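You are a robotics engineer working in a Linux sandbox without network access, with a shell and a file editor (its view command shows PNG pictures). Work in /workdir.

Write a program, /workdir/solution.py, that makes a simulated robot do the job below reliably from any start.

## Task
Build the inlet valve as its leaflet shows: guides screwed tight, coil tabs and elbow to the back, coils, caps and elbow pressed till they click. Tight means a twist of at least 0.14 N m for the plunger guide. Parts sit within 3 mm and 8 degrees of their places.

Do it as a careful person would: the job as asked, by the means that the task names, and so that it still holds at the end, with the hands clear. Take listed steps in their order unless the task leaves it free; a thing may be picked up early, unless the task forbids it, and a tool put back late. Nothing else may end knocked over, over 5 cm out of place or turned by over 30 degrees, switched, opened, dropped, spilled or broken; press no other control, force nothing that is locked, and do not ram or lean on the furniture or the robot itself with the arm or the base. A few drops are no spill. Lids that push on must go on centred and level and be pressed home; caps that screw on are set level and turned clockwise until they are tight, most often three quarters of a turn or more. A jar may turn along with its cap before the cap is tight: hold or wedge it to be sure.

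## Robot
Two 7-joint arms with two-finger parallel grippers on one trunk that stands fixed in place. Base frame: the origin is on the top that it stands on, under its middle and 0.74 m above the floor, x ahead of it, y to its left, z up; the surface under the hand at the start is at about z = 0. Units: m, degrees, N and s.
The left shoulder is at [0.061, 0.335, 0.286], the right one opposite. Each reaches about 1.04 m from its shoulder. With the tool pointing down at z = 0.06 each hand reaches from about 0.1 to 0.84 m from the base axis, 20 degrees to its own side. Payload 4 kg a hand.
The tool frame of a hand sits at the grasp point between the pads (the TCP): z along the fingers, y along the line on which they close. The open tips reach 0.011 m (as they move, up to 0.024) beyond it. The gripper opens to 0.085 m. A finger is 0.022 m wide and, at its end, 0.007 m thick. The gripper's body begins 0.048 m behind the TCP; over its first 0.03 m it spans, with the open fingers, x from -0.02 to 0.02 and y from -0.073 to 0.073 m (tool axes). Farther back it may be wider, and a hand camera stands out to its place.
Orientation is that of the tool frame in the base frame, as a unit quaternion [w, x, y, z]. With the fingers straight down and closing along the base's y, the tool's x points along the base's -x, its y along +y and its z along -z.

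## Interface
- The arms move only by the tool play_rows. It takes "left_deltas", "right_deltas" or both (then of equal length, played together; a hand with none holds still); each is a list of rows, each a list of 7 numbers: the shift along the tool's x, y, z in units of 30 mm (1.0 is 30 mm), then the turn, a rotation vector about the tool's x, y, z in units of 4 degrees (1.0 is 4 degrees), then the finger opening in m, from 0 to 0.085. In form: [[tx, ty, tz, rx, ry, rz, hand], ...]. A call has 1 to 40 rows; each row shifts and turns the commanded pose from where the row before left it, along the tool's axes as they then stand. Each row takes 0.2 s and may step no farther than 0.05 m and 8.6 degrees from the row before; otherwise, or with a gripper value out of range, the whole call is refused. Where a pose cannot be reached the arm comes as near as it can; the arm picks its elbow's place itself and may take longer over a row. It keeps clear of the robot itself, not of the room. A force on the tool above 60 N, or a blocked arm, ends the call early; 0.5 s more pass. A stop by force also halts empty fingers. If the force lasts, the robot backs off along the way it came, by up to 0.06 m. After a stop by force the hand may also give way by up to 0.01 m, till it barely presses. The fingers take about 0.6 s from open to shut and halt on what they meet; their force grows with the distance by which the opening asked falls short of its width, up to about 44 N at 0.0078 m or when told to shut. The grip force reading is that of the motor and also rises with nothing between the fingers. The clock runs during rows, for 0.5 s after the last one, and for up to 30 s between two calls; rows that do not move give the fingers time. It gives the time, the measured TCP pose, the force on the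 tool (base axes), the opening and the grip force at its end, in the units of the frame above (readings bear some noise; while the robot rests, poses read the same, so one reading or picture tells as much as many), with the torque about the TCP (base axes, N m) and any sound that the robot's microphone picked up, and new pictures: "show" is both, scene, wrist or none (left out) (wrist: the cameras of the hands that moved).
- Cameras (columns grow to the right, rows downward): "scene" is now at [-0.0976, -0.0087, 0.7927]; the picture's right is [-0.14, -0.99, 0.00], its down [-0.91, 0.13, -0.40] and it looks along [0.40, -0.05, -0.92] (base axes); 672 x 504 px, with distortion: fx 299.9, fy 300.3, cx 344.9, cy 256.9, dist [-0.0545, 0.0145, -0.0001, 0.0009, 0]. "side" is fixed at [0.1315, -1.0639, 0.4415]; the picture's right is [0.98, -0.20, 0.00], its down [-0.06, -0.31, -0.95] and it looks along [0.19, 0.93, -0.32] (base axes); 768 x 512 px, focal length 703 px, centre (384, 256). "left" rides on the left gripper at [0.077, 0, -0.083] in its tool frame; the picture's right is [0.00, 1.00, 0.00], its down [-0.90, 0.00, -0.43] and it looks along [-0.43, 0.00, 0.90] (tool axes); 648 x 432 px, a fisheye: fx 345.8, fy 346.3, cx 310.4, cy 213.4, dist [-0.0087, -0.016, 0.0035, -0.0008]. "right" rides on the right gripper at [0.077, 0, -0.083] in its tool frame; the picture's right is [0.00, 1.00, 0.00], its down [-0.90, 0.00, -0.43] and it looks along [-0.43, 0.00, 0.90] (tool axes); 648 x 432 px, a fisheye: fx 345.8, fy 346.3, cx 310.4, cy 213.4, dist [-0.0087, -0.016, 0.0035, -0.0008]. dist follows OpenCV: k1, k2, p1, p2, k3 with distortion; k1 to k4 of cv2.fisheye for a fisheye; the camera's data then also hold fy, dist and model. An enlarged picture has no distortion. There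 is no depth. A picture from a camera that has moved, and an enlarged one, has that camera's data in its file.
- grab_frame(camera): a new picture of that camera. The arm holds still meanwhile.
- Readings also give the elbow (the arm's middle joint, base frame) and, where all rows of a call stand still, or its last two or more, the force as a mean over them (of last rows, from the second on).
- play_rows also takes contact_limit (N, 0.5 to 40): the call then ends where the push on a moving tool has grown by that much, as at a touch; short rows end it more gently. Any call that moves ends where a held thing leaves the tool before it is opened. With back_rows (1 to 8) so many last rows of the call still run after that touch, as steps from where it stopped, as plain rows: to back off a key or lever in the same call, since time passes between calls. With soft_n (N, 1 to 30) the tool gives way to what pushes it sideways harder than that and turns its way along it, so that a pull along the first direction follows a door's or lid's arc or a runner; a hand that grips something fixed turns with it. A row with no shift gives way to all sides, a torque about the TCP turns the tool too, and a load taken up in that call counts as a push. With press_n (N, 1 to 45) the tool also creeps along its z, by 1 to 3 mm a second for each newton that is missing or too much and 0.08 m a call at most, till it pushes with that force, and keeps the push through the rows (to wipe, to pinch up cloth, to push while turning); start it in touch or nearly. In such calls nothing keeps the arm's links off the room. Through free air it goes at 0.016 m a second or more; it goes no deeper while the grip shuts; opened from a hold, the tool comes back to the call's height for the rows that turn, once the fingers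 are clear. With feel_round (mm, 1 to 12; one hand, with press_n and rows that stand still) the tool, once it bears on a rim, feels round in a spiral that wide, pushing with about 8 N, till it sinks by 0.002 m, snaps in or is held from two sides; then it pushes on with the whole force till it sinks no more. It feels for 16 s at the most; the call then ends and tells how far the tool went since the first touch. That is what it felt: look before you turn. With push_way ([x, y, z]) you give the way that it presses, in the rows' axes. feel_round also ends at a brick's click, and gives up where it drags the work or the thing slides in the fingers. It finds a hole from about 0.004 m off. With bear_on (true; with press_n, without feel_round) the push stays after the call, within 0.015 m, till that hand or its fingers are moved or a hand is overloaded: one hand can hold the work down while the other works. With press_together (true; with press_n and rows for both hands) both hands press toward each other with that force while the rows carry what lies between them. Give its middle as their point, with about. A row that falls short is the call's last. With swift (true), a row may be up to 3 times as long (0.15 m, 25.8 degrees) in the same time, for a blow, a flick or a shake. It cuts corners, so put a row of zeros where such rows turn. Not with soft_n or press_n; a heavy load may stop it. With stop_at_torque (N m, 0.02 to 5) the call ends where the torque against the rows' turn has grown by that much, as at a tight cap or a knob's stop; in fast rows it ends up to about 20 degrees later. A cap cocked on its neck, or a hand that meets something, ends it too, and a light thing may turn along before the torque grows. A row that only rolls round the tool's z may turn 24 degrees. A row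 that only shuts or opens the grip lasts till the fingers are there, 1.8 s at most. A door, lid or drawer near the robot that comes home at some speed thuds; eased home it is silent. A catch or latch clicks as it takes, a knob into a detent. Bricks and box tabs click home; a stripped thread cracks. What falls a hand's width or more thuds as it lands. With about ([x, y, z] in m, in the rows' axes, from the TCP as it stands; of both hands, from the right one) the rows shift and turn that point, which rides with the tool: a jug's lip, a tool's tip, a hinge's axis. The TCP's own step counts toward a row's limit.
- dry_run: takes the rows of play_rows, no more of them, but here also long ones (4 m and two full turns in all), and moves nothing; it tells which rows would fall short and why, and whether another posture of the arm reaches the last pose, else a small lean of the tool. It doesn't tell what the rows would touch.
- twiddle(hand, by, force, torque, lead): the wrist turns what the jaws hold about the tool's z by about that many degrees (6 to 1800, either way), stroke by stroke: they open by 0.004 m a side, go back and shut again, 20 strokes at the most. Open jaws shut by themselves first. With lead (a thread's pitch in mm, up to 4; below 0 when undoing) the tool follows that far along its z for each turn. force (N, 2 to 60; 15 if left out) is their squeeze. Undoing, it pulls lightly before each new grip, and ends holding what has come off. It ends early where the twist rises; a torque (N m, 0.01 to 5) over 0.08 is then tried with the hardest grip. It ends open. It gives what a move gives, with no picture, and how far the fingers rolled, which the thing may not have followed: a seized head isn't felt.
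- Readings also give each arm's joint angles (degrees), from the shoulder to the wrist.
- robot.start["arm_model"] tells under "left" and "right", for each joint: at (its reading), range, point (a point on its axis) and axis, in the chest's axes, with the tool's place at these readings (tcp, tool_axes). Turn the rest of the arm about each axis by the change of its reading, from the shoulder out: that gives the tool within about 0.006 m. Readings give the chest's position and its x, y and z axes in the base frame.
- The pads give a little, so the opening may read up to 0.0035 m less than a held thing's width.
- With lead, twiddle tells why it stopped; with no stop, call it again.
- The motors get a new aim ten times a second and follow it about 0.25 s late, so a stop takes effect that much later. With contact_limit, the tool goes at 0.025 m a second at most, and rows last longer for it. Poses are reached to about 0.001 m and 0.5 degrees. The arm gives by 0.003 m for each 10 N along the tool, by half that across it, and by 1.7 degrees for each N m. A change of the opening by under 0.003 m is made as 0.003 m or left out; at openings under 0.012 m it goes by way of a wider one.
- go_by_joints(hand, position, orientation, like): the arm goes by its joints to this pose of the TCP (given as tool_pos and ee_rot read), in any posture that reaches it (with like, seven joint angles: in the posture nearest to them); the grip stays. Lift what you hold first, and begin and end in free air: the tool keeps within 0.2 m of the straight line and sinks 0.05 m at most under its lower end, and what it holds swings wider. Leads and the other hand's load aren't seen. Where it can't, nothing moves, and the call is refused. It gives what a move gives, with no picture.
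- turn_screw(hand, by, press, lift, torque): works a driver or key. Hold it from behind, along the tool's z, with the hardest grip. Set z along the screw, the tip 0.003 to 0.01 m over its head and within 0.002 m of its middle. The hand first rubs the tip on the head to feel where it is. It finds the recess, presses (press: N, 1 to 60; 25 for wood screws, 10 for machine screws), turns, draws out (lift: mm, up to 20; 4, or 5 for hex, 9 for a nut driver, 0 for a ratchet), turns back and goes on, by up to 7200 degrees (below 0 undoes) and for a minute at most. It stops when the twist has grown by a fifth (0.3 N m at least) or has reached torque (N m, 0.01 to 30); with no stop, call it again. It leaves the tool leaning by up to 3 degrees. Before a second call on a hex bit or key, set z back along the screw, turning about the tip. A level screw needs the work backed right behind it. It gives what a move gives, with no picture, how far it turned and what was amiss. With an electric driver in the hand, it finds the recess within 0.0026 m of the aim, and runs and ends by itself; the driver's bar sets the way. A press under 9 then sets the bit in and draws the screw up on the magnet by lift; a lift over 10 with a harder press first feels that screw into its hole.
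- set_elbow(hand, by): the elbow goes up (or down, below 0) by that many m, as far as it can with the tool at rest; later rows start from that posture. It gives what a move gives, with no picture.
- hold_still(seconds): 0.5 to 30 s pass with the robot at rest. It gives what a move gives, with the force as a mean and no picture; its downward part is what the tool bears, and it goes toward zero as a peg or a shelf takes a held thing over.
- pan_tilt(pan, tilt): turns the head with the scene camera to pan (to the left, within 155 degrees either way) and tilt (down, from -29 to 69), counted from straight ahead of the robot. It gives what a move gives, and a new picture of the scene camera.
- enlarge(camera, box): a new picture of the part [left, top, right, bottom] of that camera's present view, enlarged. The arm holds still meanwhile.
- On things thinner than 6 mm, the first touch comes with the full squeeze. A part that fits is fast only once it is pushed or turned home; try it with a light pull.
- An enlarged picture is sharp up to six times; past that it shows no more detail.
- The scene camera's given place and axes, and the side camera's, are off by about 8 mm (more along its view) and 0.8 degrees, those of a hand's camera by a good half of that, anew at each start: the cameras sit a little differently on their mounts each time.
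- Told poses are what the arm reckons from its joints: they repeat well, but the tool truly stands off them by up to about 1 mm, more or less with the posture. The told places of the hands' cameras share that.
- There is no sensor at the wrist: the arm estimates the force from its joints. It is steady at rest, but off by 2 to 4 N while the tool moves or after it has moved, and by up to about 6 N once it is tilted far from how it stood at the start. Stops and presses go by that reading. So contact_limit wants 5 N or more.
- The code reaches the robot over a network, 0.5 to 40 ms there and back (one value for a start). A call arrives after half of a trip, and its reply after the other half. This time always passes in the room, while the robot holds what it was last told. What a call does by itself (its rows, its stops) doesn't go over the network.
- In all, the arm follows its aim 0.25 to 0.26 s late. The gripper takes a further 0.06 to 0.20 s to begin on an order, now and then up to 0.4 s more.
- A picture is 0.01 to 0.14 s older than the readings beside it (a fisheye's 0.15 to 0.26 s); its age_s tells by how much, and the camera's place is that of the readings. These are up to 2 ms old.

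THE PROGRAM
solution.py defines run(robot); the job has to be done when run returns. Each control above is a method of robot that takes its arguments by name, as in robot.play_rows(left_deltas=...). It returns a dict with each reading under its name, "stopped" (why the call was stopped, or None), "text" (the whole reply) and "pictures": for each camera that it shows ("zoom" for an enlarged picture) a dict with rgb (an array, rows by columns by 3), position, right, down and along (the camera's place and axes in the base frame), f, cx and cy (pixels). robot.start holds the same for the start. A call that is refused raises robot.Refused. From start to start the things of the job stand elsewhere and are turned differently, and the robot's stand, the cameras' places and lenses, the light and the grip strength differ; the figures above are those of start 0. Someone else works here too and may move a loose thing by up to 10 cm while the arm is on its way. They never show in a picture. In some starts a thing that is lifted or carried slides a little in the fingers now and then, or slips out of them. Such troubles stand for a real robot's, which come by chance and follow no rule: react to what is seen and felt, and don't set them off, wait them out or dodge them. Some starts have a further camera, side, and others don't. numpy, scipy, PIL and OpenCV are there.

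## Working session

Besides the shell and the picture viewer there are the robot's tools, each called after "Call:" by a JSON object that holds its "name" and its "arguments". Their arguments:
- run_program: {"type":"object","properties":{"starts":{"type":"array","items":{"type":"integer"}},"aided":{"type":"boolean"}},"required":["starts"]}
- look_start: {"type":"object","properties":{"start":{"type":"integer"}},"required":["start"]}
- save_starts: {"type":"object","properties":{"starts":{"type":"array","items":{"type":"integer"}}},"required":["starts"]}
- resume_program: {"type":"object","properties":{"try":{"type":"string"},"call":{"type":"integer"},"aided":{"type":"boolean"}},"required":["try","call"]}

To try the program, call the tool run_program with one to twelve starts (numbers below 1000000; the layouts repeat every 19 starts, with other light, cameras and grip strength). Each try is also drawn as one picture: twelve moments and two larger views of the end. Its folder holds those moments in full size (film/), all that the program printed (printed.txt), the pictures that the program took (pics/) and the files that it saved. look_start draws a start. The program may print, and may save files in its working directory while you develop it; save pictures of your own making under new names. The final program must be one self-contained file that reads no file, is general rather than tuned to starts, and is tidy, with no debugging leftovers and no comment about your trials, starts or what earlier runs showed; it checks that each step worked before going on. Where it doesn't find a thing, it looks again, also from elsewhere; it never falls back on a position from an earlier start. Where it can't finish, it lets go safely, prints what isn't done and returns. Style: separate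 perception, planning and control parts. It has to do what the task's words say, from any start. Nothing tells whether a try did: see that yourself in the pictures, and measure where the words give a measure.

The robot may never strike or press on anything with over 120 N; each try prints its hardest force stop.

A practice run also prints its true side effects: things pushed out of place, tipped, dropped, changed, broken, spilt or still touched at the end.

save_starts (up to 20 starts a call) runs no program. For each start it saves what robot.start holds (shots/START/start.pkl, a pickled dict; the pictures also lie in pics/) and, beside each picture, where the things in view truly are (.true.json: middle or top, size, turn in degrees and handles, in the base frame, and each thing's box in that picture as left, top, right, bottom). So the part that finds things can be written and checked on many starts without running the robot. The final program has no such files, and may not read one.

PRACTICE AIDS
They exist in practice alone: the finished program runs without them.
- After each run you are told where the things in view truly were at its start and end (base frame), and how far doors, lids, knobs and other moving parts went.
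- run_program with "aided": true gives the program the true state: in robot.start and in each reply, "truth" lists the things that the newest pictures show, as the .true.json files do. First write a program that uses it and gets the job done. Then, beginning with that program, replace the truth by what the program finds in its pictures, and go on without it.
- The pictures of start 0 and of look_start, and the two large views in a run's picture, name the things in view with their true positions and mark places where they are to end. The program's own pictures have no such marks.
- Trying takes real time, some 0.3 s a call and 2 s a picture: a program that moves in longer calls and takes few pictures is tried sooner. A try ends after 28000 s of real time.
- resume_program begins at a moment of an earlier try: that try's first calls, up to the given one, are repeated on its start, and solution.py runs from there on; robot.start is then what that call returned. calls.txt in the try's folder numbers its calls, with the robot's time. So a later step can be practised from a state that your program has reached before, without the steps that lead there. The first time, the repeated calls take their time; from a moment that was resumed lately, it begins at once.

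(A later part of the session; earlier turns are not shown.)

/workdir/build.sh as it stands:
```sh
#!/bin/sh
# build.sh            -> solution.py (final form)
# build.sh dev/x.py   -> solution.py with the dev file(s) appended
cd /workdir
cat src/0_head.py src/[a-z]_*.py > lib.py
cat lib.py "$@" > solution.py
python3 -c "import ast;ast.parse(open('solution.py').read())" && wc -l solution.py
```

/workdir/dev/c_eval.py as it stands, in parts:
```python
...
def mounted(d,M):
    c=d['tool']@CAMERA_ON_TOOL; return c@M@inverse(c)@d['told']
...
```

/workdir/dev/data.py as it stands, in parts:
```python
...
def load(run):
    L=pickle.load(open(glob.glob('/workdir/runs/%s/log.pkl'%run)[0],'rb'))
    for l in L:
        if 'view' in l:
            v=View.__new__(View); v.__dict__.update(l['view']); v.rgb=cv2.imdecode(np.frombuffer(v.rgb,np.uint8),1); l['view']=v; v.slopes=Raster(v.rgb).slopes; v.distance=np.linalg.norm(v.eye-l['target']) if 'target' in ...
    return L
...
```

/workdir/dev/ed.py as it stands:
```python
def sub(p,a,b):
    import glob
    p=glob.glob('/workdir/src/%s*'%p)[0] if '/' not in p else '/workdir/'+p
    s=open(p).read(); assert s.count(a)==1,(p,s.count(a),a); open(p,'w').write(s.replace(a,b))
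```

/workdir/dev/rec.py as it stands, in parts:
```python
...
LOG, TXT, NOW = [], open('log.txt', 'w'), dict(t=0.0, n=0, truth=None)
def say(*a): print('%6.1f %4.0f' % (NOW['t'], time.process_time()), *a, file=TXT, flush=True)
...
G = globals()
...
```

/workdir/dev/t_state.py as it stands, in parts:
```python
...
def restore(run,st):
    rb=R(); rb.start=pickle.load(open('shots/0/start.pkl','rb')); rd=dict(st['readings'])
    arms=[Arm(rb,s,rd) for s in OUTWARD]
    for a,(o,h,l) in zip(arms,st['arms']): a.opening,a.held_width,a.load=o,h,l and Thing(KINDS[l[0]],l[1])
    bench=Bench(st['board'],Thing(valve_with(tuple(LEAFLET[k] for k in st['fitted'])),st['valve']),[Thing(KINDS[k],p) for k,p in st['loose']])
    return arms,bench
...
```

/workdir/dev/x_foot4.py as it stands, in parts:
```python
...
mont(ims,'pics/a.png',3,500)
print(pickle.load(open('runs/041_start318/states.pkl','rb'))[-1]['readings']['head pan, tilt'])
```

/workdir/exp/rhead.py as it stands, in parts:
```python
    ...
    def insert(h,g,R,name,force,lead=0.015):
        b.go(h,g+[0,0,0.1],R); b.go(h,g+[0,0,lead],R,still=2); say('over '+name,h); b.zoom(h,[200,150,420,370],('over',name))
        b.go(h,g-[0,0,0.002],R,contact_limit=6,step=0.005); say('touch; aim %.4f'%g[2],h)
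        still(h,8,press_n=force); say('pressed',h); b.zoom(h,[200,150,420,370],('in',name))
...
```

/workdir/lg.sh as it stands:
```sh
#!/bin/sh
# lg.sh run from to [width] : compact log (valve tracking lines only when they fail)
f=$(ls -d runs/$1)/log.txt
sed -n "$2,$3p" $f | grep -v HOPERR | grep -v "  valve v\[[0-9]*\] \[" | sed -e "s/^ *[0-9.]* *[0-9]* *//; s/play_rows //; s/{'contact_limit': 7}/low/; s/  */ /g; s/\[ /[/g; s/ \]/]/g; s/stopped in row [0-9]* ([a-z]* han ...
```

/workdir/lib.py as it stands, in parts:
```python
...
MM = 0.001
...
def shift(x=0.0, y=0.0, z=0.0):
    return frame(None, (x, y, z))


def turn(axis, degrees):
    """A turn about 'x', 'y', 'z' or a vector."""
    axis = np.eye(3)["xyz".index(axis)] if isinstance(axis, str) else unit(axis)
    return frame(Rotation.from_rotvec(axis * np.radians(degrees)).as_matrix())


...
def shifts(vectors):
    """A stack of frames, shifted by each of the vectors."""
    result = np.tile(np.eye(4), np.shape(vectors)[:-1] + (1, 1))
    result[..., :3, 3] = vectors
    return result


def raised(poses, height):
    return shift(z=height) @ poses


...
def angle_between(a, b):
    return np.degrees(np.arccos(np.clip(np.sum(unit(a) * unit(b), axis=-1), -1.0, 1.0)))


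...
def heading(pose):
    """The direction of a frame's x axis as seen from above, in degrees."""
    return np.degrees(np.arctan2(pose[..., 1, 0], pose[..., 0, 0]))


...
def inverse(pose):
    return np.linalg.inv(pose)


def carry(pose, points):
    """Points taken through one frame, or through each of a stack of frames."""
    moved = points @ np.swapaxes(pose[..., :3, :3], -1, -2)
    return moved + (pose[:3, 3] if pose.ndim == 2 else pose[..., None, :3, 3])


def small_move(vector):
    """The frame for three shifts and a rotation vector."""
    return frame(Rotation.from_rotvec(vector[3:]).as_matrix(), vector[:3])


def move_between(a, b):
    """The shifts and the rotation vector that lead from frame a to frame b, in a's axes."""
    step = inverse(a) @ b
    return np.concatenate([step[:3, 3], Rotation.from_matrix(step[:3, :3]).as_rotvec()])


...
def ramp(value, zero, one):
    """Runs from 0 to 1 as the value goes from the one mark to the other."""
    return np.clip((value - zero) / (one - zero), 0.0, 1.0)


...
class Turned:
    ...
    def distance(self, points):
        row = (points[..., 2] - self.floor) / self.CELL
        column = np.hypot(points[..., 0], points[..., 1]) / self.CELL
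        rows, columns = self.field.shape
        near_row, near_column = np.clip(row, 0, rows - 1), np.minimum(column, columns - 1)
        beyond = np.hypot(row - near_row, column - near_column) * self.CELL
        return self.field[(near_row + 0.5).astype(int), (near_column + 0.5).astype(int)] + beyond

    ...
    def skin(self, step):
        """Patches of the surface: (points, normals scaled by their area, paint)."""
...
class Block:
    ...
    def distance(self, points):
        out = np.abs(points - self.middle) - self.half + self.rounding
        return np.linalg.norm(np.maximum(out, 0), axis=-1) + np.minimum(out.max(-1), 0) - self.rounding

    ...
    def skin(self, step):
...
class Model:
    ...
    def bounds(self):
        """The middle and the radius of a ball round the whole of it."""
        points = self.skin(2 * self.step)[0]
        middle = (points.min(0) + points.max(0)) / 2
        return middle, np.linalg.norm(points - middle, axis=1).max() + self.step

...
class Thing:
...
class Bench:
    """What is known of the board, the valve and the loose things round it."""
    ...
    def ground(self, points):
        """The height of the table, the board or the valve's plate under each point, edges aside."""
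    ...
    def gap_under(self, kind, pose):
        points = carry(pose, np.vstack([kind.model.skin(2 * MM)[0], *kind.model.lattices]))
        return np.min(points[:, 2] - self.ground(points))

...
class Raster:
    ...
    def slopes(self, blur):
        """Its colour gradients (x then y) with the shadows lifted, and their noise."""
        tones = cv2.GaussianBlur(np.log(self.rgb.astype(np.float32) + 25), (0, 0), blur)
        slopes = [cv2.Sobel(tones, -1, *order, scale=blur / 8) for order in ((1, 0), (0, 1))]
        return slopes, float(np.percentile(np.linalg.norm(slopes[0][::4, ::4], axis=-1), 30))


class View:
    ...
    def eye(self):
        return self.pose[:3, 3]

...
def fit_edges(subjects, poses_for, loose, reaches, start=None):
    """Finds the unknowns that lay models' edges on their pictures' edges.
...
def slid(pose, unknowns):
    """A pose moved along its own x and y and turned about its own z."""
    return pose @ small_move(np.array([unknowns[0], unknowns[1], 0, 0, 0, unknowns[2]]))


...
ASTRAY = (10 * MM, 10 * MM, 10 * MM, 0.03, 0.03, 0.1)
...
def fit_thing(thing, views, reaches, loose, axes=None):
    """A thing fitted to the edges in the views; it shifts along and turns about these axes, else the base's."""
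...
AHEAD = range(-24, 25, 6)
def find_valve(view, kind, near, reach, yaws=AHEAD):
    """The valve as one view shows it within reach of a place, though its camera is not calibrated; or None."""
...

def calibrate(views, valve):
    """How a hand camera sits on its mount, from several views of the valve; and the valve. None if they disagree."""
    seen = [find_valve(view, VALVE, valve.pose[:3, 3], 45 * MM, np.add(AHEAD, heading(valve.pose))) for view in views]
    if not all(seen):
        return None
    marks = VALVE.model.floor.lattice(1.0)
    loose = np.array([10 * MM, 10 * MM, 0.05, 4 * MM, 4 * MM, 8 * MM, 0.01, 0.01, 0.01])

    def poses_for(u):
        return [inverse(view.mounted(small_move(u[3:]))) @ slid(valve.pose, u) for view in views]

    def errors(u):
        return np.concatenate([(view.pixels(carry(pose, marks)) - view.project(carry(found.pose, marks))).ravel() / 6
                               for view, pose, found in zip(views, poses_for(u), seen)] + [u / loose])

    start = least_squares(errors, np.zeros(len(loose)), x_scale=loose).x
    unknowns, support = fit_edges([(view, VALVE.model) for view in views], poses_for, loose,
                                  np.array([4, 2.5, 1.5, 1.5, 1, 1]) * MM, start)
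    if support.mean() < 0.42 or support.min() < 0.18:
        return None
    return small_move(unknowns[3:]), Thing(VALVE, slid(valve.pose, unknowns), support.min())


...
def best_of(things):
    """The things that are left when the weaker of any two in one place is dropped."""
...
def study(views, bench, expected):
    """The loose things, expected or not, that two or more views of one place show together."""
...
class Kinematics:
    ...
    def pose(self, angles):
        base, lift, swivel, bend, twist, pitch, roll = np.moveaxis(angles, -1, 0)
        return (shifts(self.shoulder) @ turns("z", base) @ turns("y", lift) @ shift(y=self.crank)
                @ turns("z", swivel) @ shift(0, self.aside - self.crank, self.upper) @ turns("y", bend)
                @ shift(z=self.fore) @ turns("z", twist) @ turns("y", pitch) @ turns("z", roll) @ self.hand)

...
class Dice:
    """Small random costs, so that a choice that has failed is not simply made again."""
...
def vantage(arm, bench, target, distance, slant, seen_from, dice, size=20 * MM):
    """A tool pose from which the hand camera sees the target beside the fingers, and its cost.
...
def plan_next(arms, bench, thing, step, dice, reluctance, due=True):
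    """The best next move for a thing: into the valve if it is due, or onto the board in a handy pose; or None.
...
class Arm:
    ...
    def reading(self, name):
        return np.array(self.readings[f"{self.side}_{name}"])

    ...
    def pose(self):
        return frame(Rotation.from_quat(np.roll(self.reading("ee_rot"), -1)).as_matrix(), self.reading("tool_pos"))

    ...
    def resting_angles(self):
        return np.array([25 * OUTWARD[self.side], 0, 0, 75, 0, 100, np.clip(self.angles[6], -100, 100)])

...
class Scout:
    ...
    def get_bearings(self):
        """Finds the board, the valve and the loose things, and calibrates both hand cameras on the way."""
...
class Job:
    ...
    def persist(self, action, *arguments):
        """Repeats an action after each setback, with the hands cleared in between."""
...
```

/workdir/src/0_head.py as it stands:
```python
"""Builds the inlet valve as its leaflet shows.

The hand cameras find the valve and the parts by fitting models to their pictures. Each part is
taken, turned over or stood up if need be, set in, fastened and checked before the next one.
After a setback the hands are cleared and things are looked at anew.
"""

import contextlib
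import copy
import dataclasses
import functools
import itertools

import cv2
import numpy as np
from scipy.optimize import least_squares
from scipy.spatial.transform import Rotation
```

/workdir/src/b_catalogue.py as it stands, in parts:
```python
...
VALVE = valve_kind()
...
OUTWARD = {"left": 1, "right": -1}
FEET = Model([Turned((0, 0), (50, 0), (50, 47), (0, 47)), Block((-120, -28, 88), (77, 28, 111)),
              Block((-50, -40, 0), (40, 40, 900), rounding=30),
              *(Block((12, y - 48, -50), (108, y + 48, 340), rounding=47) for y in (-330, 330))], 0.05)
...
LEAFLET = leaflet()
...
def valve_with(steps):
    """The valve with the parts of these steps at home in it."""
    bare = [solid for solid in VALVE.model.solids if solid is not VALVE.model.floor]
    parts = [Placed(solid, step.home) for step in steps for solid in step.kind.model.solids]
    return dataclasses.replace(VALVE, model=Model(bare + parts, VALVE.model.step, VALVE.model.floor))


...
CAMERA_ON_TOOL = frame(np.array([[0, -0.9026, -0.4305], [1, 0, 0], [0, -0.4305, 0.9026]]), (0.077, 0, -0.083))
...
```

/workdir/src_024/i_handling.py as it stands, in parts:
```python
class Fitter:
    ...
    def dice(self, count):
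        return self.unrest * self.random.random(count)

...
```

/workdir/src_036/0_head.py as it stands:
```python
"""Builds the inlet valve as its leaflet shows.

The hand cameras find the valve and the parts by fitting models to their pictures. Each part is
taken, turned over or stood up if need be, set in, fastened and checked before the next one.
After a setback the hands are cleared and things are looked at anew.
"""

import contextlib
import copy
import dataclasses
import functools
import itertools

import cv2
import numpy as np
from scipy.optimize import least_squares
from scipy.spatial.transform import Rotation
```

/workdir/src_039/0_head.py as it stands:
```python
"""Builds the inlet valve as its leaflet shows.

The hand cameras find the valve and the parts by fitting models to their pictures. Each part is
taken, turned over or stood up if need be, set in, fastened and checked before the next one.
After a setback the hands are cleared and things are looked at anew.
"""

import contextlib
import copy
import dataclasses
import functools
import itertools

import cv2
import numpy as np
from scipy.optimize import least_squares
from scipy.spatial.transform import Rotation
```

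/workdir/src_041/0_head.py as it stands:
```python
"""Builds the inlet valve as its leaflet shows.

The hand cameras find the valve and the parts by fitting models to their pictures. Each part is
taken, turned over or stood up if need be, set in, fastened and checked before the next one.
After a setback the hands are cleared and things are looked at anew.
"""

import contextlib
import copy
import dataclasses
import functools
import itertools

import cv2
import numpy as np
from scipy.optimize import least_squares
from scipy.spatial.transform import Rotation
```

```bash
cd /workdir && cat > dev/c_cal.py <<'EOF'
"""calibration triples of logged runs -> dev/cal.pkl"""
import sys,os; sys.path.insert(0,'dev')
from c_eval import *
REF=pickle.load(open('dev/ref.pkl','rb')); OUT=[]
for run in sorted({k[0] for k in REF}):
    L=load(run)[:20]; i=0
    while i<len(L)-2:
        if L[i]['valve'] is not None and all(abs(L[i+k]['view'].distance-.24)<.006 and np.allclose(L[i+k]['target'],L[i]['target']) for k in range(3)):
            side=L[i]['side']; vs=[L[i+k]['view'] for k in range(3)]
            for v in vs: v.pose=v.told; v.slopes=None
            if (run,side) in REF: OUT.append((run,side,vs,L[i]['valve'],REF[run,side]))
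            i+=3
        else: i+=1
pickle.dump(OUT,open('dev/cal.pkl','wb'))
for run,side,vs,valve,u in OUT:
    P=[]
    for v in vs:
        v.slopes=Raster(v.rgb).slopes; v.pose=v.mounted(small_move(u))
        f=fit_thing(Thing(VALVE,valve),[v],(9,6,4,4,2.5,1.5,1),ASTRAY); P.append(np.r_[f.middle*1e3,heading(f.pose),f.support*10])
    P=np.array(P); P[:,:3]-=np.median(P[:,:3],0)
    print(run,side[0],*P)
EOF
python3 dev/c_cal.py
```

```text
039_start306 l [ 0.  -0.1  0.  -0.   6.7] [0.3 0.  0.1 0.1 5.6] [-0.   0.  -0.  -0.2  6. ]
039_start306 r [0.4 0.1 0.6 0.  7.1] [-0.8 -0.2  0.   0.1  6.1] [ 0.   0.  -0.3  0.   5.9]
039_start307 l [0.  0.  1.2 0.1 6.5] [ 0.2 -0.2  0.   0.   6.5] [-0.2  0.2 -0.2 -0.1  6.2]
039_start307 r [-0.5  0.2 -0.2  0.1  7.1] [ 0.3 -0.6  0.  -0.   6.2] [0.  0.  0.2 0.1 6.2]
039_start309 l [-0.5  0.   0.2  0.2  6.7] [ 0.  -0.7 -0.3  0.3  6.8] [0.1 0.3 0.  0.4 6.1]
039_start310 l [-1.1  0.9 -0.9 -0.2  6.6] [ 0.  -0.   0.   0.   6.7] [ 0.   0.   0.  -0.2  6.1]
039_start310 r [-0.6  0.1 -0.1  0.1  7. ] [ 0.5 -0.6  0.2  0.1  5.9] [0.  0.  0.  0.1 6.1]
039_start311 l [-1.   0.1 -0.3  0.   6.4] [ 0.  -1.4  0.4  0.4  6.6] [0.2 0.  0.  0.2 5.8]
039_start311 r [-1.   0.1  0.  -0.   7. ] [ 0.   0.  -0.3 -0.6  6.3] [ 0.4 -0.4  0.2 -0.   5.9]
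039_start312 l [0.  0.6 0.4 0.3 6.3] [-0.3 -0.  -0.4  0.3  6.7] [0.5 0.  0.  0.2 6.4]
039_start312 r [0.4 0.3 0.9 0.  6.1] [-0.1  0.   0.   0.   6.2] [ 0.  -0.3 -0.1 -0.1  6. ]
039_start316 l [0.  0.2 0.4 0.1 6.3] [-0.  -0.2 -0.9  0.2  6.4] [0.6 0.  0.  0.  6. ]
039_start316 r [-0.4 -0.1 -0.2  0.   6.9] [0.2 0.  0.4 0.1 5.8] [0.  0.  0.  0.  6.1]
039_start317 l [ 0.  -0.6 -0.4  0.3  6.4] [-0.2  0.   0.   0.4  5.8] [0.1 0.5 0.1 0.3 5.9]
039_start317 r [-1.3  0.  -0.2 -0.4  6.9] [ 0.   0.4  0.4 -0.3  5.9] [ 0.1 -0.1  0.  -0.4  6. ]
041_start318 r [ 0.   0.3  0.  -0.2  7. ] [-0.2 -0.   0.4 -0.2  6.2] [ 0.3  0.  -0.1 -0.3  6. ]
041_start320 l [-0.4  0.2  0.4  0.2  6.4] [ 0.   0.  -0.4  0.2  6.7] [ 0.3 -0.4  0.   0.1  6.1]
041_start322 l [-0.4  0.5  0.3 -0.2  6.5] [ 0.5  0.   0.  -0.2  6.7] [ 0.  -1.5 -0.6 -0.5  5.9]
041_start322 l [-0.1  0.   0.4 -0.1  6.5] [1.3 0.4 0.  0.1 6.7] [ 0.  -0.2 -0.1  0.   5.7]
041_start322 r [-0.3  0.4  0.6 -0.1  7.1] [ 0.   0.   0.  -0.2  5.8] [ 0.5 -0.  -0.1 -0.1  6. ]
041_start323 l [0.  0.  0.3 1.1 6.5] [-0.6 -0.6  0.   1.3  6.8] [ 0.7  0.5 -0.4  0.8  6. ]
041_start323 r [-0.2  0.   0.   0.2  6.5] [ 1.5 -0.3  0.  -0.2  5.6] [ 0.   0.4 -0.1  0.1  5.8]
041_start327 l [0.  0.4 0.  0.2 6.2] [-0.4 -0.2 -0.5  0.1  6.3] [0.  0.  0.2 0.3 5.8]
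041_start327 r [-0.2  0.   0.  -0.   7. ] [0.1 0.  0.1 0.  6.2] [ 0.  -0.4 -0.2 -0.1  6.1]
041_start328 l [-0.1  0.   0.2 -0.   6.4] [ 0.  -0.5  0.  -0.1  6.2] [ 0.2  0.  -0.4  0.   5.8]
041_start328 r [ 0.  -0.2  0.   0.1  6.7] [-0.1  0.  -0.4  0.2  5.8] [0.3 0.9 0.1 0.4 5.8]
041_start330 l [-1.5  0.   0.1  0.5  6.5] [ 0.  -0.1 -0.3  0.4  6.7] [0.1 1.2 0.  0.4 5.8]
041_start330 r [-0.1  0.3  0.  -0.1  7.1] [ 1.1  0.   0.1 -0.2  6.1] [ 0.  -0.7 -0.4 -0.1  6.1]
041_start332 l [0.  0.  0.6 0.  6.6] [-0.7 -0.1 -0.9  0.3  6.6] [0.1 0.5 0.  0.1 6.2]
041_start332 r [ 0.   0.2  0.1 -0.3  6.8] [-0.2 -0.  -0.1 -0.2  5.7] [ 0.2  0.   0.  -0.3  6. ]
```

```bash
cd /workdir && cat > dev/c_try.py <<'EOF'
import sys,os; sys.path.insert(0,'dev')
from c_eval import *
OUT=pickle.load(open('dev/cal.pkl','rb'))
pad=carry(inverse(CAMERA_ON_TOOL),np.array([0,0,.03])); far=.2*turn('x',12)[:3,2]
def lsq(views,seen,valve,st,sr):
    loose=np.array([.01,.01,.05,.004,.004,.008,.01,.01,.01]); s=np.array([st]*3+[sr]*3); mid=shift(z=.025)
    f=lambda u: np.concatenate([move_between(slid(valve,u)@mid,v.mounted(small_move(u[3:]))@inverse(v.pose)@t.pose@mid)/s for v,t in zip(views,seen)]+[u/loose])
    r=least_squares(f,np.zeros(9),x_scale=loose); return r.x,r.fun
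def edge(views,valve,start,st,sr):
    n=len(views); loose=np.r_[[.01,.01,.05,.004,.004,.008,.01,.01,.01],([st]*3+[sr]*3)*n]
    def poses_for(u): return [inverse(v.mounted(small_move(u[3:9])))@slid(valve,u)@small_move(u[9+6*i:15+6*i]) for i,v in enumerate(views)]
    u,s=fit_edges([(v,VALVE.model) for v in views],poses_for,loose,np.array([4,2.5,1.5,1.5,1,1])*MM,np.r_[start,np.zeros(6*n)])
    return u,s
R={}
for run,side,vs,valve,ref in OUT:
    for v in vs: v.slopes=Raster(v.rgb).slopes
    seen=[find_valve(v,VALVE,valve[:3,3],.045,np.add(AHEAD,heading(valve))) for v in vs]
    E={}
    r=calibrate(vs,Thing(VALVE,valve)); 
    if r: E['old']=move_between(np.eye(4),r[0])
    for st,sr in ((.0006,.003),(.0006,.002),(.0006,.005)): u,f=lsq(vs,seen,valve,st,sr); E['lsq %g %g'%(st,sr)]=u[3:]
    for st,sr in ((.0005,.001),(.0005,.002),(.0003,.0001),(.0001,.0001)): w,s=edge(vs,valve,u,st,sr); E['edge %g %g'%(st,sr)]=w[3:9]
    for k,u in E.items():
        e=[CAMERA_ON_TOOL[:3,:3]@(carry(small_move(u),p)-carry(small_move(ref),p))*1e3 for p in (pad,far)]
        R.setdefault(k,[]).append(np.r_[e[0],e[1],(u-ref)[3:]*1e3])
pickle.dump(R,open('/tmp/R.pkl','wb'))
np.set_printoptions(precision=2)
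for k,r in R.items():
    r=np.array(r); print('%-20s'%k,len(r),'rms',np.sqrt((r**2).mean(0)),'max',np.abs(r).max(0))
EOF
OMP_NUM_THREADS=1 python3 dev/c_try.py
```

```text
old                  29 rms [0.42 0.52 0.32 0.29 0.44 0.32 2.48 6.54 5.01] max [ 1.29  2.12  0.58  0.87  1.14  0.61  6.71 31.57 14.73]
lsq 0.0006 0.003     30 rms [0.23 0.31 0.23 0.23 0.36 0.23 1.03 3.76 4.66] max [ 0.47  0.69  0.55  0.45  0.82  0.54  2.18  7.55 10.52]
lsq 0.0006 0.002     30 rms [0.23 0.33 0.23 0.23 0.4  0.23 1.04 5.08 6.53] max [ 0.47  0.75  0.55  0.45  0.89  0.54  2.22 11.1  14.85]
lsq 0.0006 0.005     30 rms [0.23 0.31 0.22 0.23 0.32 0.23 1.11 3.08 3.18] max [0.47 0.71 0.55 0.44 0.77 0.54 2.43 9.7  6.52]
edge 0.0005 0.001    30 rms [0.29 0.27 0.27 0.23 0.34 0.28 1.31 3.66 4.65] max [ 0.63  0.66  0.62  0.47  0.82  0.64  2.9   8.15 10.06]
edge 0.0005 0.002    30 rms [0.28 0.27 0.27 0.23 0.33 0.28 1.28 3.33 3.98] max [0.56 0.61 0.63 0.48 0.79 0.65 2.99 8.12 8.89]
edge 0.0003 0.0001   30 rms [0.29 0.29 0.28 0.24 0.35 0.28 1.31 3.85 5.01] max [ 0.68  0.72  0.6   0.48  0.89  0.62  2.85  8.19 10.58]
edge 0.0001 0.0001   30 rms [0.28 0.35 0.3  0.25 0.37 0.29 1.4  3.56 4.29] max [ 0.57  1.01  0.6   0.52  0.91  0.61  3.32  7.55 10.27]
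```

```bash
cd /workdir && python3 - <<'EOF'
import re
p='src/d_finding.py'; s=open(p).read()
i=s.index('def calibrate(')
s=s[:i]+'''def calibrate(views, valve):
    """How a hand camera sits on its mount, from several views of the valve; and the valve. None if they disagree.

    The arm's told pose is a little off in each posture, so no view is trusted wholly.
    """
    seen = [find_valve(view, VALVE, valve.pose[:3, 3], 45 * MM, np.add(AHEAD, heading(valve.pose))) for view in views]
    if not all(seen):
        return None
    loose = np.array([10 * MM, 10 * MM, 0.05, 4 * MM, 4 * MM, 8 * MM, 0.01, 0.01, 0.01])
    scatter, middle = np.repeat([0.6 * MM, 0.005], 3), shifts(VALVE.model.bounds[0])

    def errors(u):
        shown = [view.mounted(small_move(u[3:])) @ inverse(view.pose) @ found.pose for view, found in zip(views, seen)]
        return np.concatenate([move_between(slid(valve.pose, u) @ middle, pose @ middle) / scatter for pose in shown]
                              + [u / loose])

    fit = least_squares(errors, np.zeros(len(loose)), x_scale=loose)
    if np.abs(fit.fun).max() > 4:
        return None
    return small_move(fit.x[3:]), Thing(VALVE, slid(valve.pose, fit.x), min(found.support for found in seen))
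'''
open(p,'w').write(s)
EOF
sh build.sh dev/rec.py; cat > dev/c_new.py <<'EOF'
import sys,os; sys.path.insert(0,'dev')
from c_eval import *
import lib
ls=lib.least_squares
def ls2(*a,**k):
    r=ls(*a,**k); W.append((np.abs(r.fun[:-9]).max(),np.abs(r.fun[-9:]).argmax(),np.abs(r.fun[-9:]).max())); return r
lib.least_squares=ls2; W=[]
OUT=pickle.load(open('dev/cal.pkl','rb')); M={}
pad=carry(inverse(CAMERA_ON_TOOL),np.array([0,0,.03]))
for run,side,vs,valve,ref in OUT:
    for v in vs: v.slopes=Raster(v.rgb).slopes
    r=calibrate(vs,Thing(VALVE,valve)); M[run,side]=r and r[0]
    print(run,side,np.array(W[-1]),r and CAMERA_ON_TOOL[:3,:3]@(carry(r[0],pad)-carry(small_move(ref),pad))*1e3, r and (r[1].middle*1e3,round(heading(r[1].pose),1)))
L=load('041_start323')
for pair in ((25,26),(69,70),(221,222),(223,224),(335,336),(385,386),(421,422),(423,424),(447,448),(449,450)):
    vs=[L[i]['view'] for i in pair]; l=L[pair[0]]
    for i,v in zip(pair,vs): v.pose=v.mounted(M['041_start323',L[i]['side']])
    b=Bench(l['board'],Thing(VALVE,l['valve']))
    print(pair,[L[i]['side'] for i in pair],[(t.kind.name,t.middle*1e3,round(t.support,2),round(t.share,2),t.borne_out) for t in best_of(study(vs,b,[]))])
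EOF
OMP_NUM_THREADS=1 python3 dev/c_new.py | sed 's/np.float64//g; s/np.float32//g; s/array//g'
```

```text
2710 solution.py
039_start306 left [0.5 5.  0.9] [-0.1  0.2 -0.2] (([270.4,  69.7,  34. ]), (-0.1))
039_start306 right [1.2 3.  1.3] [-0.  -0.4  0.1] (([270.2,  69. ,  34. ]), (-0.1))
039_start307 left [1.2 5.  0.9] [ 0.1 -0.3  0.1] (([270.4,  19.6,  34. ]), (0.3))
039_start307 right [0.7 5.  0.9] [-0.3  0.   0. ] (([270.9,  19.3,  34. ]), (-0.0))
039_start309 left [0.8 6.  0.7] [ 0.1 -0.3  0.2] (([271., -80.,  34.]), (0.3))
039_start310 left [1.2 6.  1.2] [ 0.1 -0.4 -0.2] (([270.1,  19.9,  34. ]), (-0.1))
039_start310 right [0.6 4.  1.2] [-0.2  0.3 -0.1] (([270.6,  18.9,  34. ]), (-0.0))
039_start311 left [0.8 3.  1.3] [ 0.4 -0.6 -0.1] (([271.2, -79.7,  34. ]), (0.5))
039_start311 right [1.3 5.  1.1] [-0.2  0.7 -0.2] (([271.9, -79.9,  34. ]), (-0.0))
039_start312 left [0.7 5.  1.3] [ 0.1 -0.2 -0.3] (([271.5, -29.4,  34. ]), (0.4))
039_start312 right [1.1 6.  1. ] [-0.1  0.2 -0.2] (([271.5, -29.2,  34. ]), (0.1))
039_start316 left [1.2 8.  0.6] [ 0.3 -0.1 -0.2] (([272.4,  18.8,  34. ]), (0.5))
039_start316 right [0.2 4.  0.8] [-0.   0.2 -0.3] (([271.8,  19.2,  34. ]), (-0.1))
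039_start317 left [0.7 5.  1.1] [ 0.4 -0.1 -0.5] (([271.3,  20.4,  34. ]), (0.1))
039_start317 right [0.6 3.  1.4] [-0.1  0.2  0.1] (([271.6,  21.2,  34. ]), (-0.2))
041_start318 right [0.7 5.  1. ] [-0.1  0.1 -0.2] (([271.2, -78.8,  34. ]), (-0.3))
041_start320 left [0.6 5.  0.5] [ 0.2 -0.1  0.1] (([271.2,  20. ,  34. ]), (0.6))
041_start322 left [1.5 3.  0.9] [-0.3  0.3 -0.2] (([270.6, 119.1,  34. ]), (-0.1))
041_start322 left [0.9 3.  1. ] [-0.3 -0.2  0.3] (([270.6, 119.4,  34. ]), (0.1))
041_start322 right [0.9 4.  1.5] [-0.2 -0.  -0.1] (([270.8, 117.9,  34. ]), (-0.2))
041_start323 left [1.  3.  1.2] [0.4 0.3 0.4] (([271.6, -80.6,  34. ]), (0.4))
041_start323 right [0.9 5.  0.5] [-0.4  0.   0.2] (([272.9, -78.8,  34. ]), (0.2))
041_start327 left [0.8 5.  0.9] [ 0.2 -0.  -0.3] (([270.9, -79.5,  34. ]), (0.4))
041_start327 right [0.7 5.  0.8] [-0.2  0.3  0. ] (([270.3, -80.5,  34. ]), (0.0))
041_start328 left [0.5 4.  1.5] [-0.1 -0.1  0.1] (([270.8, -80.8,  34. ]), (0.2))
041_start328 right [0.9 4.  0.8] [ 0.1 -0.1  0. ] (([271.2, -78. ,  34. ]), (-0.0))
041_start330 left [1.1 3.  1.5] [ 0.2 -0.6  0.1] (([271.3, -79.6,  34. ]), (0.0))
041_start330 right [1.1 2.  0.3] [-0.5  0.5  0.5] (([272.1, -77.8,  34. ]), (-0.1))
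041_start332 left [1.1 7.  0.8] [-0.1 -0.1 -0.1] (([271.4,  19.3,  34. ]), (0.5))
041_start332 right [0.6 3.  1.3] [-0. -0. -0.] (([271.7,  20.4,  34. ]), (-0.1))
(25, 26) ['right', 'right'] [('blue coil', ([329.2, 211. ,  27. ]), (0.63), (0.43), np.True_), ('diaphragm', ([274.5, 238.4,  18.5]), (0.5), (0.5), np.True_)]
(69, 70) ['right', 'right'] [('blue coil', ([329. , 210.3,  27. ]), (0.51), (0.43), np.True_), ('diaphragm', ([275.2, 238. ,  18.5]), (0.48), (0.45), np.True_)]
(221, 222) ['right', 'right'] [('blue coil', ([329. , 210.4,  27. ]), (0.45), (0.41), np.True_)]
(223, 224) ['right', 'right'] [('blue coil', ([329.5, 210.8,  27. ]), (0.39), (0.41), np.True_)]
(335, 336) ['right', 'right'] [('blue coil', ([329.3, 210.2,  27. ]), (0.51), (0.46), np.True_), ('plunger', ([330.6, 267. ,  26. ]), (0.43), (0.15), np.True_)]
(385, 386) ['right', 'right'] [('blue coil', ([329.5, 210.7,  27. ]), (0.42), (0.42), np.True_), ('plunger', ([330.2, 267.5,  26. ]), (0.37), (0.11), np.True_)]
(421, 422) ['right', 'right'] [('blue coil', ([329.2, 210.9,  27. ]), (0.49), (0.38), np.True_), ('plunger', ([330.6, 266.7,  26. ]), (0.27), (0.16), np.False_)]
(423, 424) ['right', 'right'] [('blue coil', ([329.1, 211.7,  27. ]), (0.42), (0.36), np.True_)]
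(447, 448) ['left', 'left'] [('blue coil', ([330. , 209.3,  27. ]), (0.56), (0.55), np.True_), ('plunger', ([330.6, 266. ,  26. ]), (0.45), (0.34), np.True_)]
(449, 450) ['left', 'left'] [('blue coil', ([329.3, 209.2,  27. ]), (0.69), (0.49), np.True_), ('plunger', ([330., 266.,  26.]), (0.36), (0.33), np.True_)]
```

```bash
cd /workdir && python3 - <<'EOF'
import sys; sys.path.insert(0,'dev')
from ed import sub
sub('f_planning','''    cost += angle_between(poses[:, :3, 0], arm.pose[:3, 0]) / 200 + dice(len(poses))
''','''    cost += angle_between(poses[:, :3, 0], arm.pose[:3, 0]) / 200 + dice(len(poses))
    cost += 2 * ramp(-OUTWARD[arm.side] * target[1], 0.1, 0.3)     # far across, the told poses are less true
''')
EOF
cat > dev/res.py <<'EOF'


# ---- resume helper ----
FIRST, LAST = 6, 8
def resumed(job):
    sc = job.scout; sc.fitted = tuple(LEAFLET[:FIRST]); job.done.update(sc.fitted); job.begun.update(sc.fitted); NOW['job'] = job
    fv, cal = G['find_valve'], G['calibrate']
    G['find_valve'] = lambda v, k, *a: fv(v, valve_with(sc.fitted), *a)
    def cal2(views, valve):
        r = cal(views, valve)
        if r: r[1].kind = valve_with(sc.fitted)
        return r
    G['calibrate'] = cal2
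    for arm in sc.arms: arm.opening = float(arm.reading('width'))
    job.persist(lambda attempt: sc.get_bearings())
    for step in LEAFLET[FIRST:LAST]: job.persist(job.do, step)
Job.run = resumed
EOF
sh build.sh dev/rec.py dev/res.py; python3 - <<'EOF'
import pickle
s=pickle.load(open('/workdir/shots/0/start.pkl','rb')); print(list(s), list(s['pictures']))
EOF
```

```text
2728 solution.py
['stopped', 'text', 't', 'left_tool_pos', 'left_ee_rot', 'left_ft_force', 'left_wrist_torque', 'left_width', 'left_grasp_force', 'left_joint angles', 'left_elbow', 'right_tool_pos', 'right_ee_rot', 'right_ft_force', 'right_wrist_torque', 'right_width', 'right_grasp_force', 'right_joint angles', 'right_elbow', 'chest position', 'chest axes', 'head pan, tilt', 'pictures', 'arm_model'] ['scene', 'right', 'left', 'side']
```

```bash
cd /workdir && cat >> dev/res.py <<'EOF'
logged_run = run
def run(robot):
    say(list(robot.start), list(robot.start['pictures']))
    for camera in ('left', 'right', 'scene'):
        if camera not in robot.start['pictures']:
            robot.start['pictures'][camera] = robot.grab_frame(camera=camera)['pictures'][camera]
    logged_run(robot)
EOF
sh build.sh dev/rec.py dev/res.py
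```

```text
2735 solution.py
```

Call:
{"name": "resume_program", "arguments": {"try": "041_start318", "call": 432}}

```text
start 318: the program ran to its end; ended at 1269 s after 232 calls; force stops 0; side effects: none; picture: runs/042_start318/film.png
truly, at the start (base frame, m): valve diaphragm middle [0.205, 0.102, 0.019], turned -77.0 degrees; steel plunger middle [0.154, 0.092, 0.015], turned -60.0 degrees; filter screen middle [0.4, 0.16, 0.021], turned -17.0 degrees; valve diaphragm middle [0.332, -0.359, 0.019], turned 77.0 degrees; steel plunger middle [0.319, 0.055, 0.026], turned 93.0 degrees; filter screen middle [0.31, -0.279, 0.021], turned -166.0 degrees; plunger guide middle [0.15, 0.172, 0.014], turned -16.0 degrees; red coil middle [0.152, -0.17, 0.016], turned -66.0 degrees; red dust cap middle [0.263, 0.257, 0.028], turned 152.0 degrees; plunger guide middle [0.161, -0.037, 0.014], turned 106.0 degrees; blue coil middle [0.427, -0.079, 0.027], turned 168.0 degrees; blue dust cap middle [0.413, -0.17, 0.028], turned 107.0 degrees; outlet elbow middle [0.424, 0.011, 0.02], turned -37.0 degrees; valve job board middle [0.341, -0.08, 0.017], turned -90.0 degrees; valve leaflet middle [0.611, -0.35, 0.133], turned -90.0 degrees; valve body middle [0.271, -0.08, 0.034], turned -90.0 degrees
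truly, at the end (base frame, m): valve diaphragm middle [0.287, -0.114, 0.059], turned -82.0 degrees; steel plunger middle [0.286, -0.046, 0.073], turned -60.0 degrees; filter screen middle [0.4, 0.16, 0.021], turned -17.0 degrees; valve diaphragm middle [0.287, -0.046, 0.059], turned 88.0 degrees; steel plunger middle [0.288, -0.113, 0.073], turned 93.0 degrees; filter screen middle [0.31, -0.279, 0.021], turned -166.0 degrees; plunger guide middle [0.287, -0.046, 0.078], turned -63.0 degrees; red coil middle [0.295, -0.046, 0.086], turned -90.0 degrees; red dust cap middle [0.263, 0.257, 0.028], turned 152.0 degrees; plunger guide middle [0.287, -0.114, 0.078], turned 54.0 degrees; blue coil middle [0.427, -0.079, 0.027], turned 168.0 degrees; blue dust cap middle [0.413, -0.17, 0.028], turned 107.0 degrees; outlet elbow middle [0.331, -0.08, 0.052], turned -90.0 degrees
Not done: blue coil (blue seat), screen (red inlet), screen (blue inlet), red cap (red inlet), blue cap (blue inlet)
```

```bash
cd /workdir; ./lg.sh 042_start318 1 50 200
```

```text
[stopped, text, t, left_tool_pos, left_ee_rot, left_ft_force, left_wrist_torque, left_width, left_grasp_force, left_joint angles, left_elbow, right_tool_pos, right_ee_rot, right_ft_force, right_wrist_
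calibrate [2.6 -0.6 3 0.1 -0.1 -0.4] valve@[270.8 -79.7 34.] sup 0.50 sh 0.00
calibrate [-0.9 -0.9 8.1 0.2 -0.1 -0.1] valve@[270.8 -78.7 34.] sup 0.57 sh 0.00
stock wanting {}
=== DO guide (blue seat) attempt 0 call 45 MB 280
study v[15, 16] guide@[80 -52.5 13.9] tilt 106 hd -150 sup 0.68 sh 0.37
plan right final False lean 41/65 open 29.1/29.1 cost 4.8 goal [441.3 19.9 11.] grip [-19.9 -0.4 48.8] 
grip 29.1 -> 28.9 g 0.0 F [1 0.4 0.2] Tz -0.03 dT 0.04
hoverfit v[17] [-0.3 0.2 0.] 0.6 was 0.68
#61 r low [101.1 -41.3 27.1] F [2.3 -0.3 0.5] Tz -0.09 w 28.9 g 0.1 
lower [0.2 -0.5 0.7 -0 -0.2 0.2]
grip 4.1 -> 13.3 g 40.0 F [2.3 -0.3 0.7] Tz -0.1 dT 0.01
#70 r {contact_limit: 8} [423 19.8 85.4] F [2.3 0.1 1.1] Tz 0.1 w 13.3 g 40.9 
load v[18] [0.6 -1 0.4] 1 0.72 
#76 r low [421.3 19.4 60.2] F [1.1 -0.1 3.] Tz -0.01 w 13.3 g 40.4 
lower [1.4 -0.5 -0.7 0.2 0.1 0.3]
grip 29.1 -> 29.3 g 0.0 F [1.9 0.9 2.2] Tz -0.12 dT 0.11
study v[19, 20] guide@[441.9 20.8 40.] sup 0.43 sh 0.51
plan right final True lean 0/0 open 29.1/29.1 cost 0.1 goal [286.7 -112.7 48.8] grip [0 0 51.5] 
grip 29.1 -> 29.3 g 0.2 F [2 -0.1 2.5] Tz 0.04 dT -0.01
hoverfit v[21] [-0.5 -0.2 0.] 0.56 was 0.43
#100 r low [441.8 20.8 62.2] F [-0.7 1.2 1.1] Tz -0.11 w 29.3 g 0.0 
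lower [0.2 -0.5 0.3 0 -0 -0.2]
grip 4.1 -> 13.3 g 36.7 F [1.9 1.1 2.4] Tz -0.11 dT 0.00
#106 r {contact_limit: 8} [287.5 -112.7 147.7] F [2.1 -0.7 0.5] Tz -0.01 w 12.9 g 36.7 
load v[22] [0.7 -0.7 0.5] 0 0.46 
#110 r low [286.4 -113.3 104.6] F [1.1 0.2 1.3] Tz -0.03 w 12.9 g 37.1 STOP 
lower [-0.1 0.3 -5 0.1 -0.2 0.3]
load v[23] [-0.3 -0.1 -0.2] 1 0.52 
engaged True [0.3 4.5] [0.4 0.]
grip 29.1 -> 28.9 g 0.1 F [1.2 0.3 0.8] Tz -0.02 dT -0.01
grip 22.1 -> 22.0 g 0.0 F [2.4 -1.1 -0.9] Tz -0.13 dT 0.01
#122 r low [286.6 -112.4 105.3] F [2 2.4 0.8] Tz 0.02 w 22.0 g 0.1 
lower [0.4 0.2 0.4 -0.1 -0.3 0.2]
grip 10.1 -> 13.3 g 17.4 F [-1 0.4 0.4] Tz -0.09 dT 0.11
#124 r {press_n: 6, stop_at_torque: 0.3} [287.5 -113 104.9] F [3.6 -2.3 6.] Tz -0.16 w 13.3 g 17.9 
SWIVEL right twiddle [93 37 -72 129 48 50 175.] [57 -73.2 619.]
#125 r twiddle {by: 1260, force: 20, torque: 0.15, lead: 1.5} [286.5 -113.9 100.8] F [2.7 -0.3 1.5] Tz -0.08 w 20.1 g 0.1 rolled 960.0
#126 r twiddle {by: 1260, force: 20, torque: 0.15, lead: 1.5} [286.2 -113.6 100.5] F [0.9 0 0.6] Tz -0.05 w 20.1 g 0.0 STOP the twist at the wrist rose to the torque asked for rolled 11.0
grip 25.1 -> 24.7 g 0.1 F [1 0 0.5] Tz -0.05 dT 0.00
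grip 43.4 -> 44.1 g 0.1 F [1.7 0.2 0.] Tz -0.13 dT 0.00
#136 r low [287.3 -112.1 77.8] F [2.9 1.1 1.4] Tz -0.02 w 44.1 g 0.1 
lower [0.6 0.1 0.1 -0.1 -0.1 -0.3]
grip 29.9 -> 35.7 g 26.6 F [4.7 0.4 0.] Tz -0.15 dT 0.14
grip 43.4 -> 44.1 g 0.1 F [2.5 -0.4 0.7] Tz -0.02 dT 0.35
grip 29.9 -> 34.6 g 27.0 F [3.2 -1.6 1.2] Tz 0.01 dT 0.01
```

```bash
cd /workdir && cat > dev/t_strip.py <<'EOF'
import sys; sys.path.insert(0,'dev')
from t_state import *
st=pickle.load(open('runs/041_start318/states.pkl','rb'))[3]
arms,bench=restore(None,st); rng=np.random.default_rng(int(sys.argv[1])); T=time.time()
RESTS={'coil':[(0,0),(90,75)],'cap':[(0,0)],'elbow':[(90,90),(90,-90)],'screen':[(0,0),(118,0)],'guide':[(106,0)],'diaphragm':[(0,0),(108,0)],'plunger':[(90,0),(0,0)]}
for a in arms: a.readings[a.side+'_joint angles']=a.resting_angles()*a.kinematics.signs
while time.time()-T<float(sys.argv[2]):
    i=rng.integers(len(LEAFLET)); step=LEAFLET[i]; K=step.kind
    bench.valve.kind=valve_with(tuple(LEAFLET[:i])); R=RESTS[K.name.split()[-1]]; tilt,spin=R[rng.integers(len(R))]
    while True:
        x,y=rng.uniform(.03,.17),rng.uniform(-.48,.48)
        p=turn('z',rng.uniform(0,360))@turn('y',tilt)@turn('z',spin)@shifts(-K.model.bounds[0]); p=shift(x,y)@p
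        p=raised(p,-bench.gap_under(K,p)); pts=carry(p,K.model.skin(2*MM)[0])
        if FEET.distance(pts).min()>.01 and np.ptp(bench.ground(pts))==0: break
    th=Thing(K,p); bench.loose=[th]
    pl=plan_next(arms,bench,th,step,Dice(),2)
    v=min(vantage(a,bench,th.middle,.2,25,[],Dice())[1] for a in arms)
    print('%-10s %3d %.3f %.3f gap %.0f %s view %.1f'%(K.name.replace(' ','_'),tilt,x,y,FEET.distance(pts).min()*1e3,'NONE' if pl is None else '%.1f'%pl.cost,v),flush=True)
EOF
export OMP_NUM_THREADS=1 OPENBLAS_NUM_THREADS=1; (python3 dev/t_strip.py 1 280 > /tmp/s1.txt 2>&1 &); python3 dev/t_strip.py 2 280 > /tmp/s2.txt 2>&1; sleep 15; cat /tmp/s1.txt /tmp/s2.txt | wc -l;  cat /tmp/s1.txt /tmp/s2.txt | grep "NONE\|inf\|rror" | sort -k4 -n
```

```text
192
screen     118 0.045 -0.425 gap 36 NONE view 2.8
elbow       90 0.033 -0.401 gap 10 NONE view 3.7
diaphragm  108 0.149 -0.361 gap 34 NONE view 1.2
screen     118 0.127 -0.309 gap 12 NONE view 1.4
plunger     90 0.045 -0.102 gap 53 NONE view 2.4
diaphragm  108 0.166 0.120 gap 142 NONE view 0.3
blue_coil    0 0.031 0.140 gap 69 NONE view 3.0
elbow       90 0.159 0.142 gap 142 NONE view 0.5
plunger     90 0.036 0.192 gap 78 NONE view 3.1
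diaphragm  108 0.102 0.243 gap 39 NONE view 1.7
plunger     90 0.043 0.445 gap 53 NONE view 3.7
blue_coil    0 0.047 0.447 gap 47 NONE view 3.2
guide      106 0.070 0.454 gap 44 NONE view 2.2
screen     118 0.058 0.469 gap 80 NONE view 2.5
```

```bash
cd /workdir && cat runs/036_*/log.txt runs/039_*/log.txt runs/041_*/log.txt | grep SETBACK | sed 's/.*SETBACK //; s/ call.*//; s/the \(red \|blue \)\?\(guide\|coil\|cap\|plunger\|elbow\|screen\|diaphragm\)\( (.*)\)\?/X/; s/left arm\|right arm/arm/' | cut -c1-75 | sort | uniq -c | sort -rn; grep -h -B1 "held thing left" runs/036_*/log.txt runs/039_*/log.txt runs/041_*/log.txt | grep "#" | grep "held thing" | cut -c1-120
```

```text
     12 the valve is not where it was
      8 go_by_joints was refused: it found no way there; nothing moved
      7 the valve is not to be seen
      5 there is no way to take X
      5 the arm does not reach its goal
      5 X is not where it was
      4 the arm finds no way to its goal
      3 X has slid too far in the fingers
      3 X did not come up
      2 too many setbacks
      2 the arm was stopped on its way: stopped (left hand): the held thing left th
      2 no plunger is to be seen
      2 X cannot be made out in the fingers
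      1 the right hand was stopped on its way up: stopped in row 3 (right hand): th
      1 the right hand was stopped on its way up: stopped in row 2 (right hand): th
      1 the left hand was stopped on its way up: stopped in row 3 (left hand): the 
      1 the left camera could not be calibrated
      1 the arm was stopped on its way: stopped (right hand): the held thing left t
      1 no guide is to be seen
      1 X met something on its way down
1390.5  100   #741 r play_rows {} [ 232.4 -387.5  106.3] F [-1.5  0.6 -0.4] Tz 0.32 w 23.6 g 0.6 STOP stopped in row 3 (
1522.5  109   #828 l play_rows {} [287.8 -45.9 129.4] F [ 0.7 -0.5 -1.2] Tz -0.22 w 18.0 g 0.0 STOP stopped in row 2 (le
1180.9   72   #616 l play_rows {} [287.8   5.4 135.2] F [ 1.7 -0.5 -1.2] Tz -0.06 w 17.9 g 0.0 STOP stopped in row 3 (le
1451.7   95   #778 l play_rows {} [ 274.7 -101.1  126.8] F [-1.5 -0.1  2.4] Tz -0.01 w 18.5 g 0.0 STOP stopped in row 3 
 466.8   41   #261 r play_rows {} [265.8 232.7 134.4] F [ 0.4 -0.2 -2.1] Tz -0.09 w 0.0 g 49.3 STOP stopped in row 2 (ri
1227.2   75   #660 r play_rows {} [286.6 104.5 129.5] F [-0.4  0.2  0.8] Tz 0.06 w 19.2 g 0.8 STOP stopped in row 2 (rig
1606.6  114   #872 l play_rows {} [371.6 208.4 107.1] F [-1.3 -1.  -0.6] Tz -0.07 w 22.8 g 0.2 STOP stopped in row 3 (le
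 354.6   38   #191 l play_rows {} [131.4 -18.   56.8] F [-2.9  0.5 -0.6] Tz -0.08 w 8.1 g 0.0 STOP stopped in row 3 (lef
1278.7   74   #694 r go_by_joints {} [ 223.  -299.1  103.4] F [-0.5  0.2  0.7] Tz 0.06 w 22.3 g 0.0 STOP stopped (right 
1401.2   93   #768 r play_rows {} [279.2 172.7  64.4] F [0.4 1.9 1. ] Tz -0.29 w 22.3 g 0.1 STOP stopped in row 2 (right
1232.0   80   #671 l play_rows {} [286.3 -13.1 135.5] F [-0.5 -0.6 -1.4] Tz -0.06 w 18.0 g 0.1 STOP stopped in row 2 (le
 760.4   66   #404 r play_rows {} [155.5 -35.9  75.7] F [ 1.5 -1.9 -1.2] Tz -0.25 w 24.7 g 0.0 STOP stopped in row 4 (ri
 653.7   98   #363 l go_by_joints {} [356.8 -72.4 131.5] F [-0.9  2.2  2.1] Tz 0.15 w 32.4 g 0.1 STOP stopped (left hand
3788.4  440   #2080 l play_rows {} [ 314.1 -260.1   71.6] F [-0.1  3.   2.8] Tz 0.28 w 20.3 g 0.1 STOP stopped in row 4 
 892.6   73   #465 l go_by_joints {} [206.  141.9 125.9] F [2.6 0.7 0.3] Tz -0.03 w 26.7 g 0.0 STOP stopped (left hand):
1884.3  148   #1024 l play_rows {'contact_limit': 8} [ 347.8 -131.   101.1] F [-0.3 -0.4  1.9] Tz -0.09 w 22.8 g 0.2 STO
```

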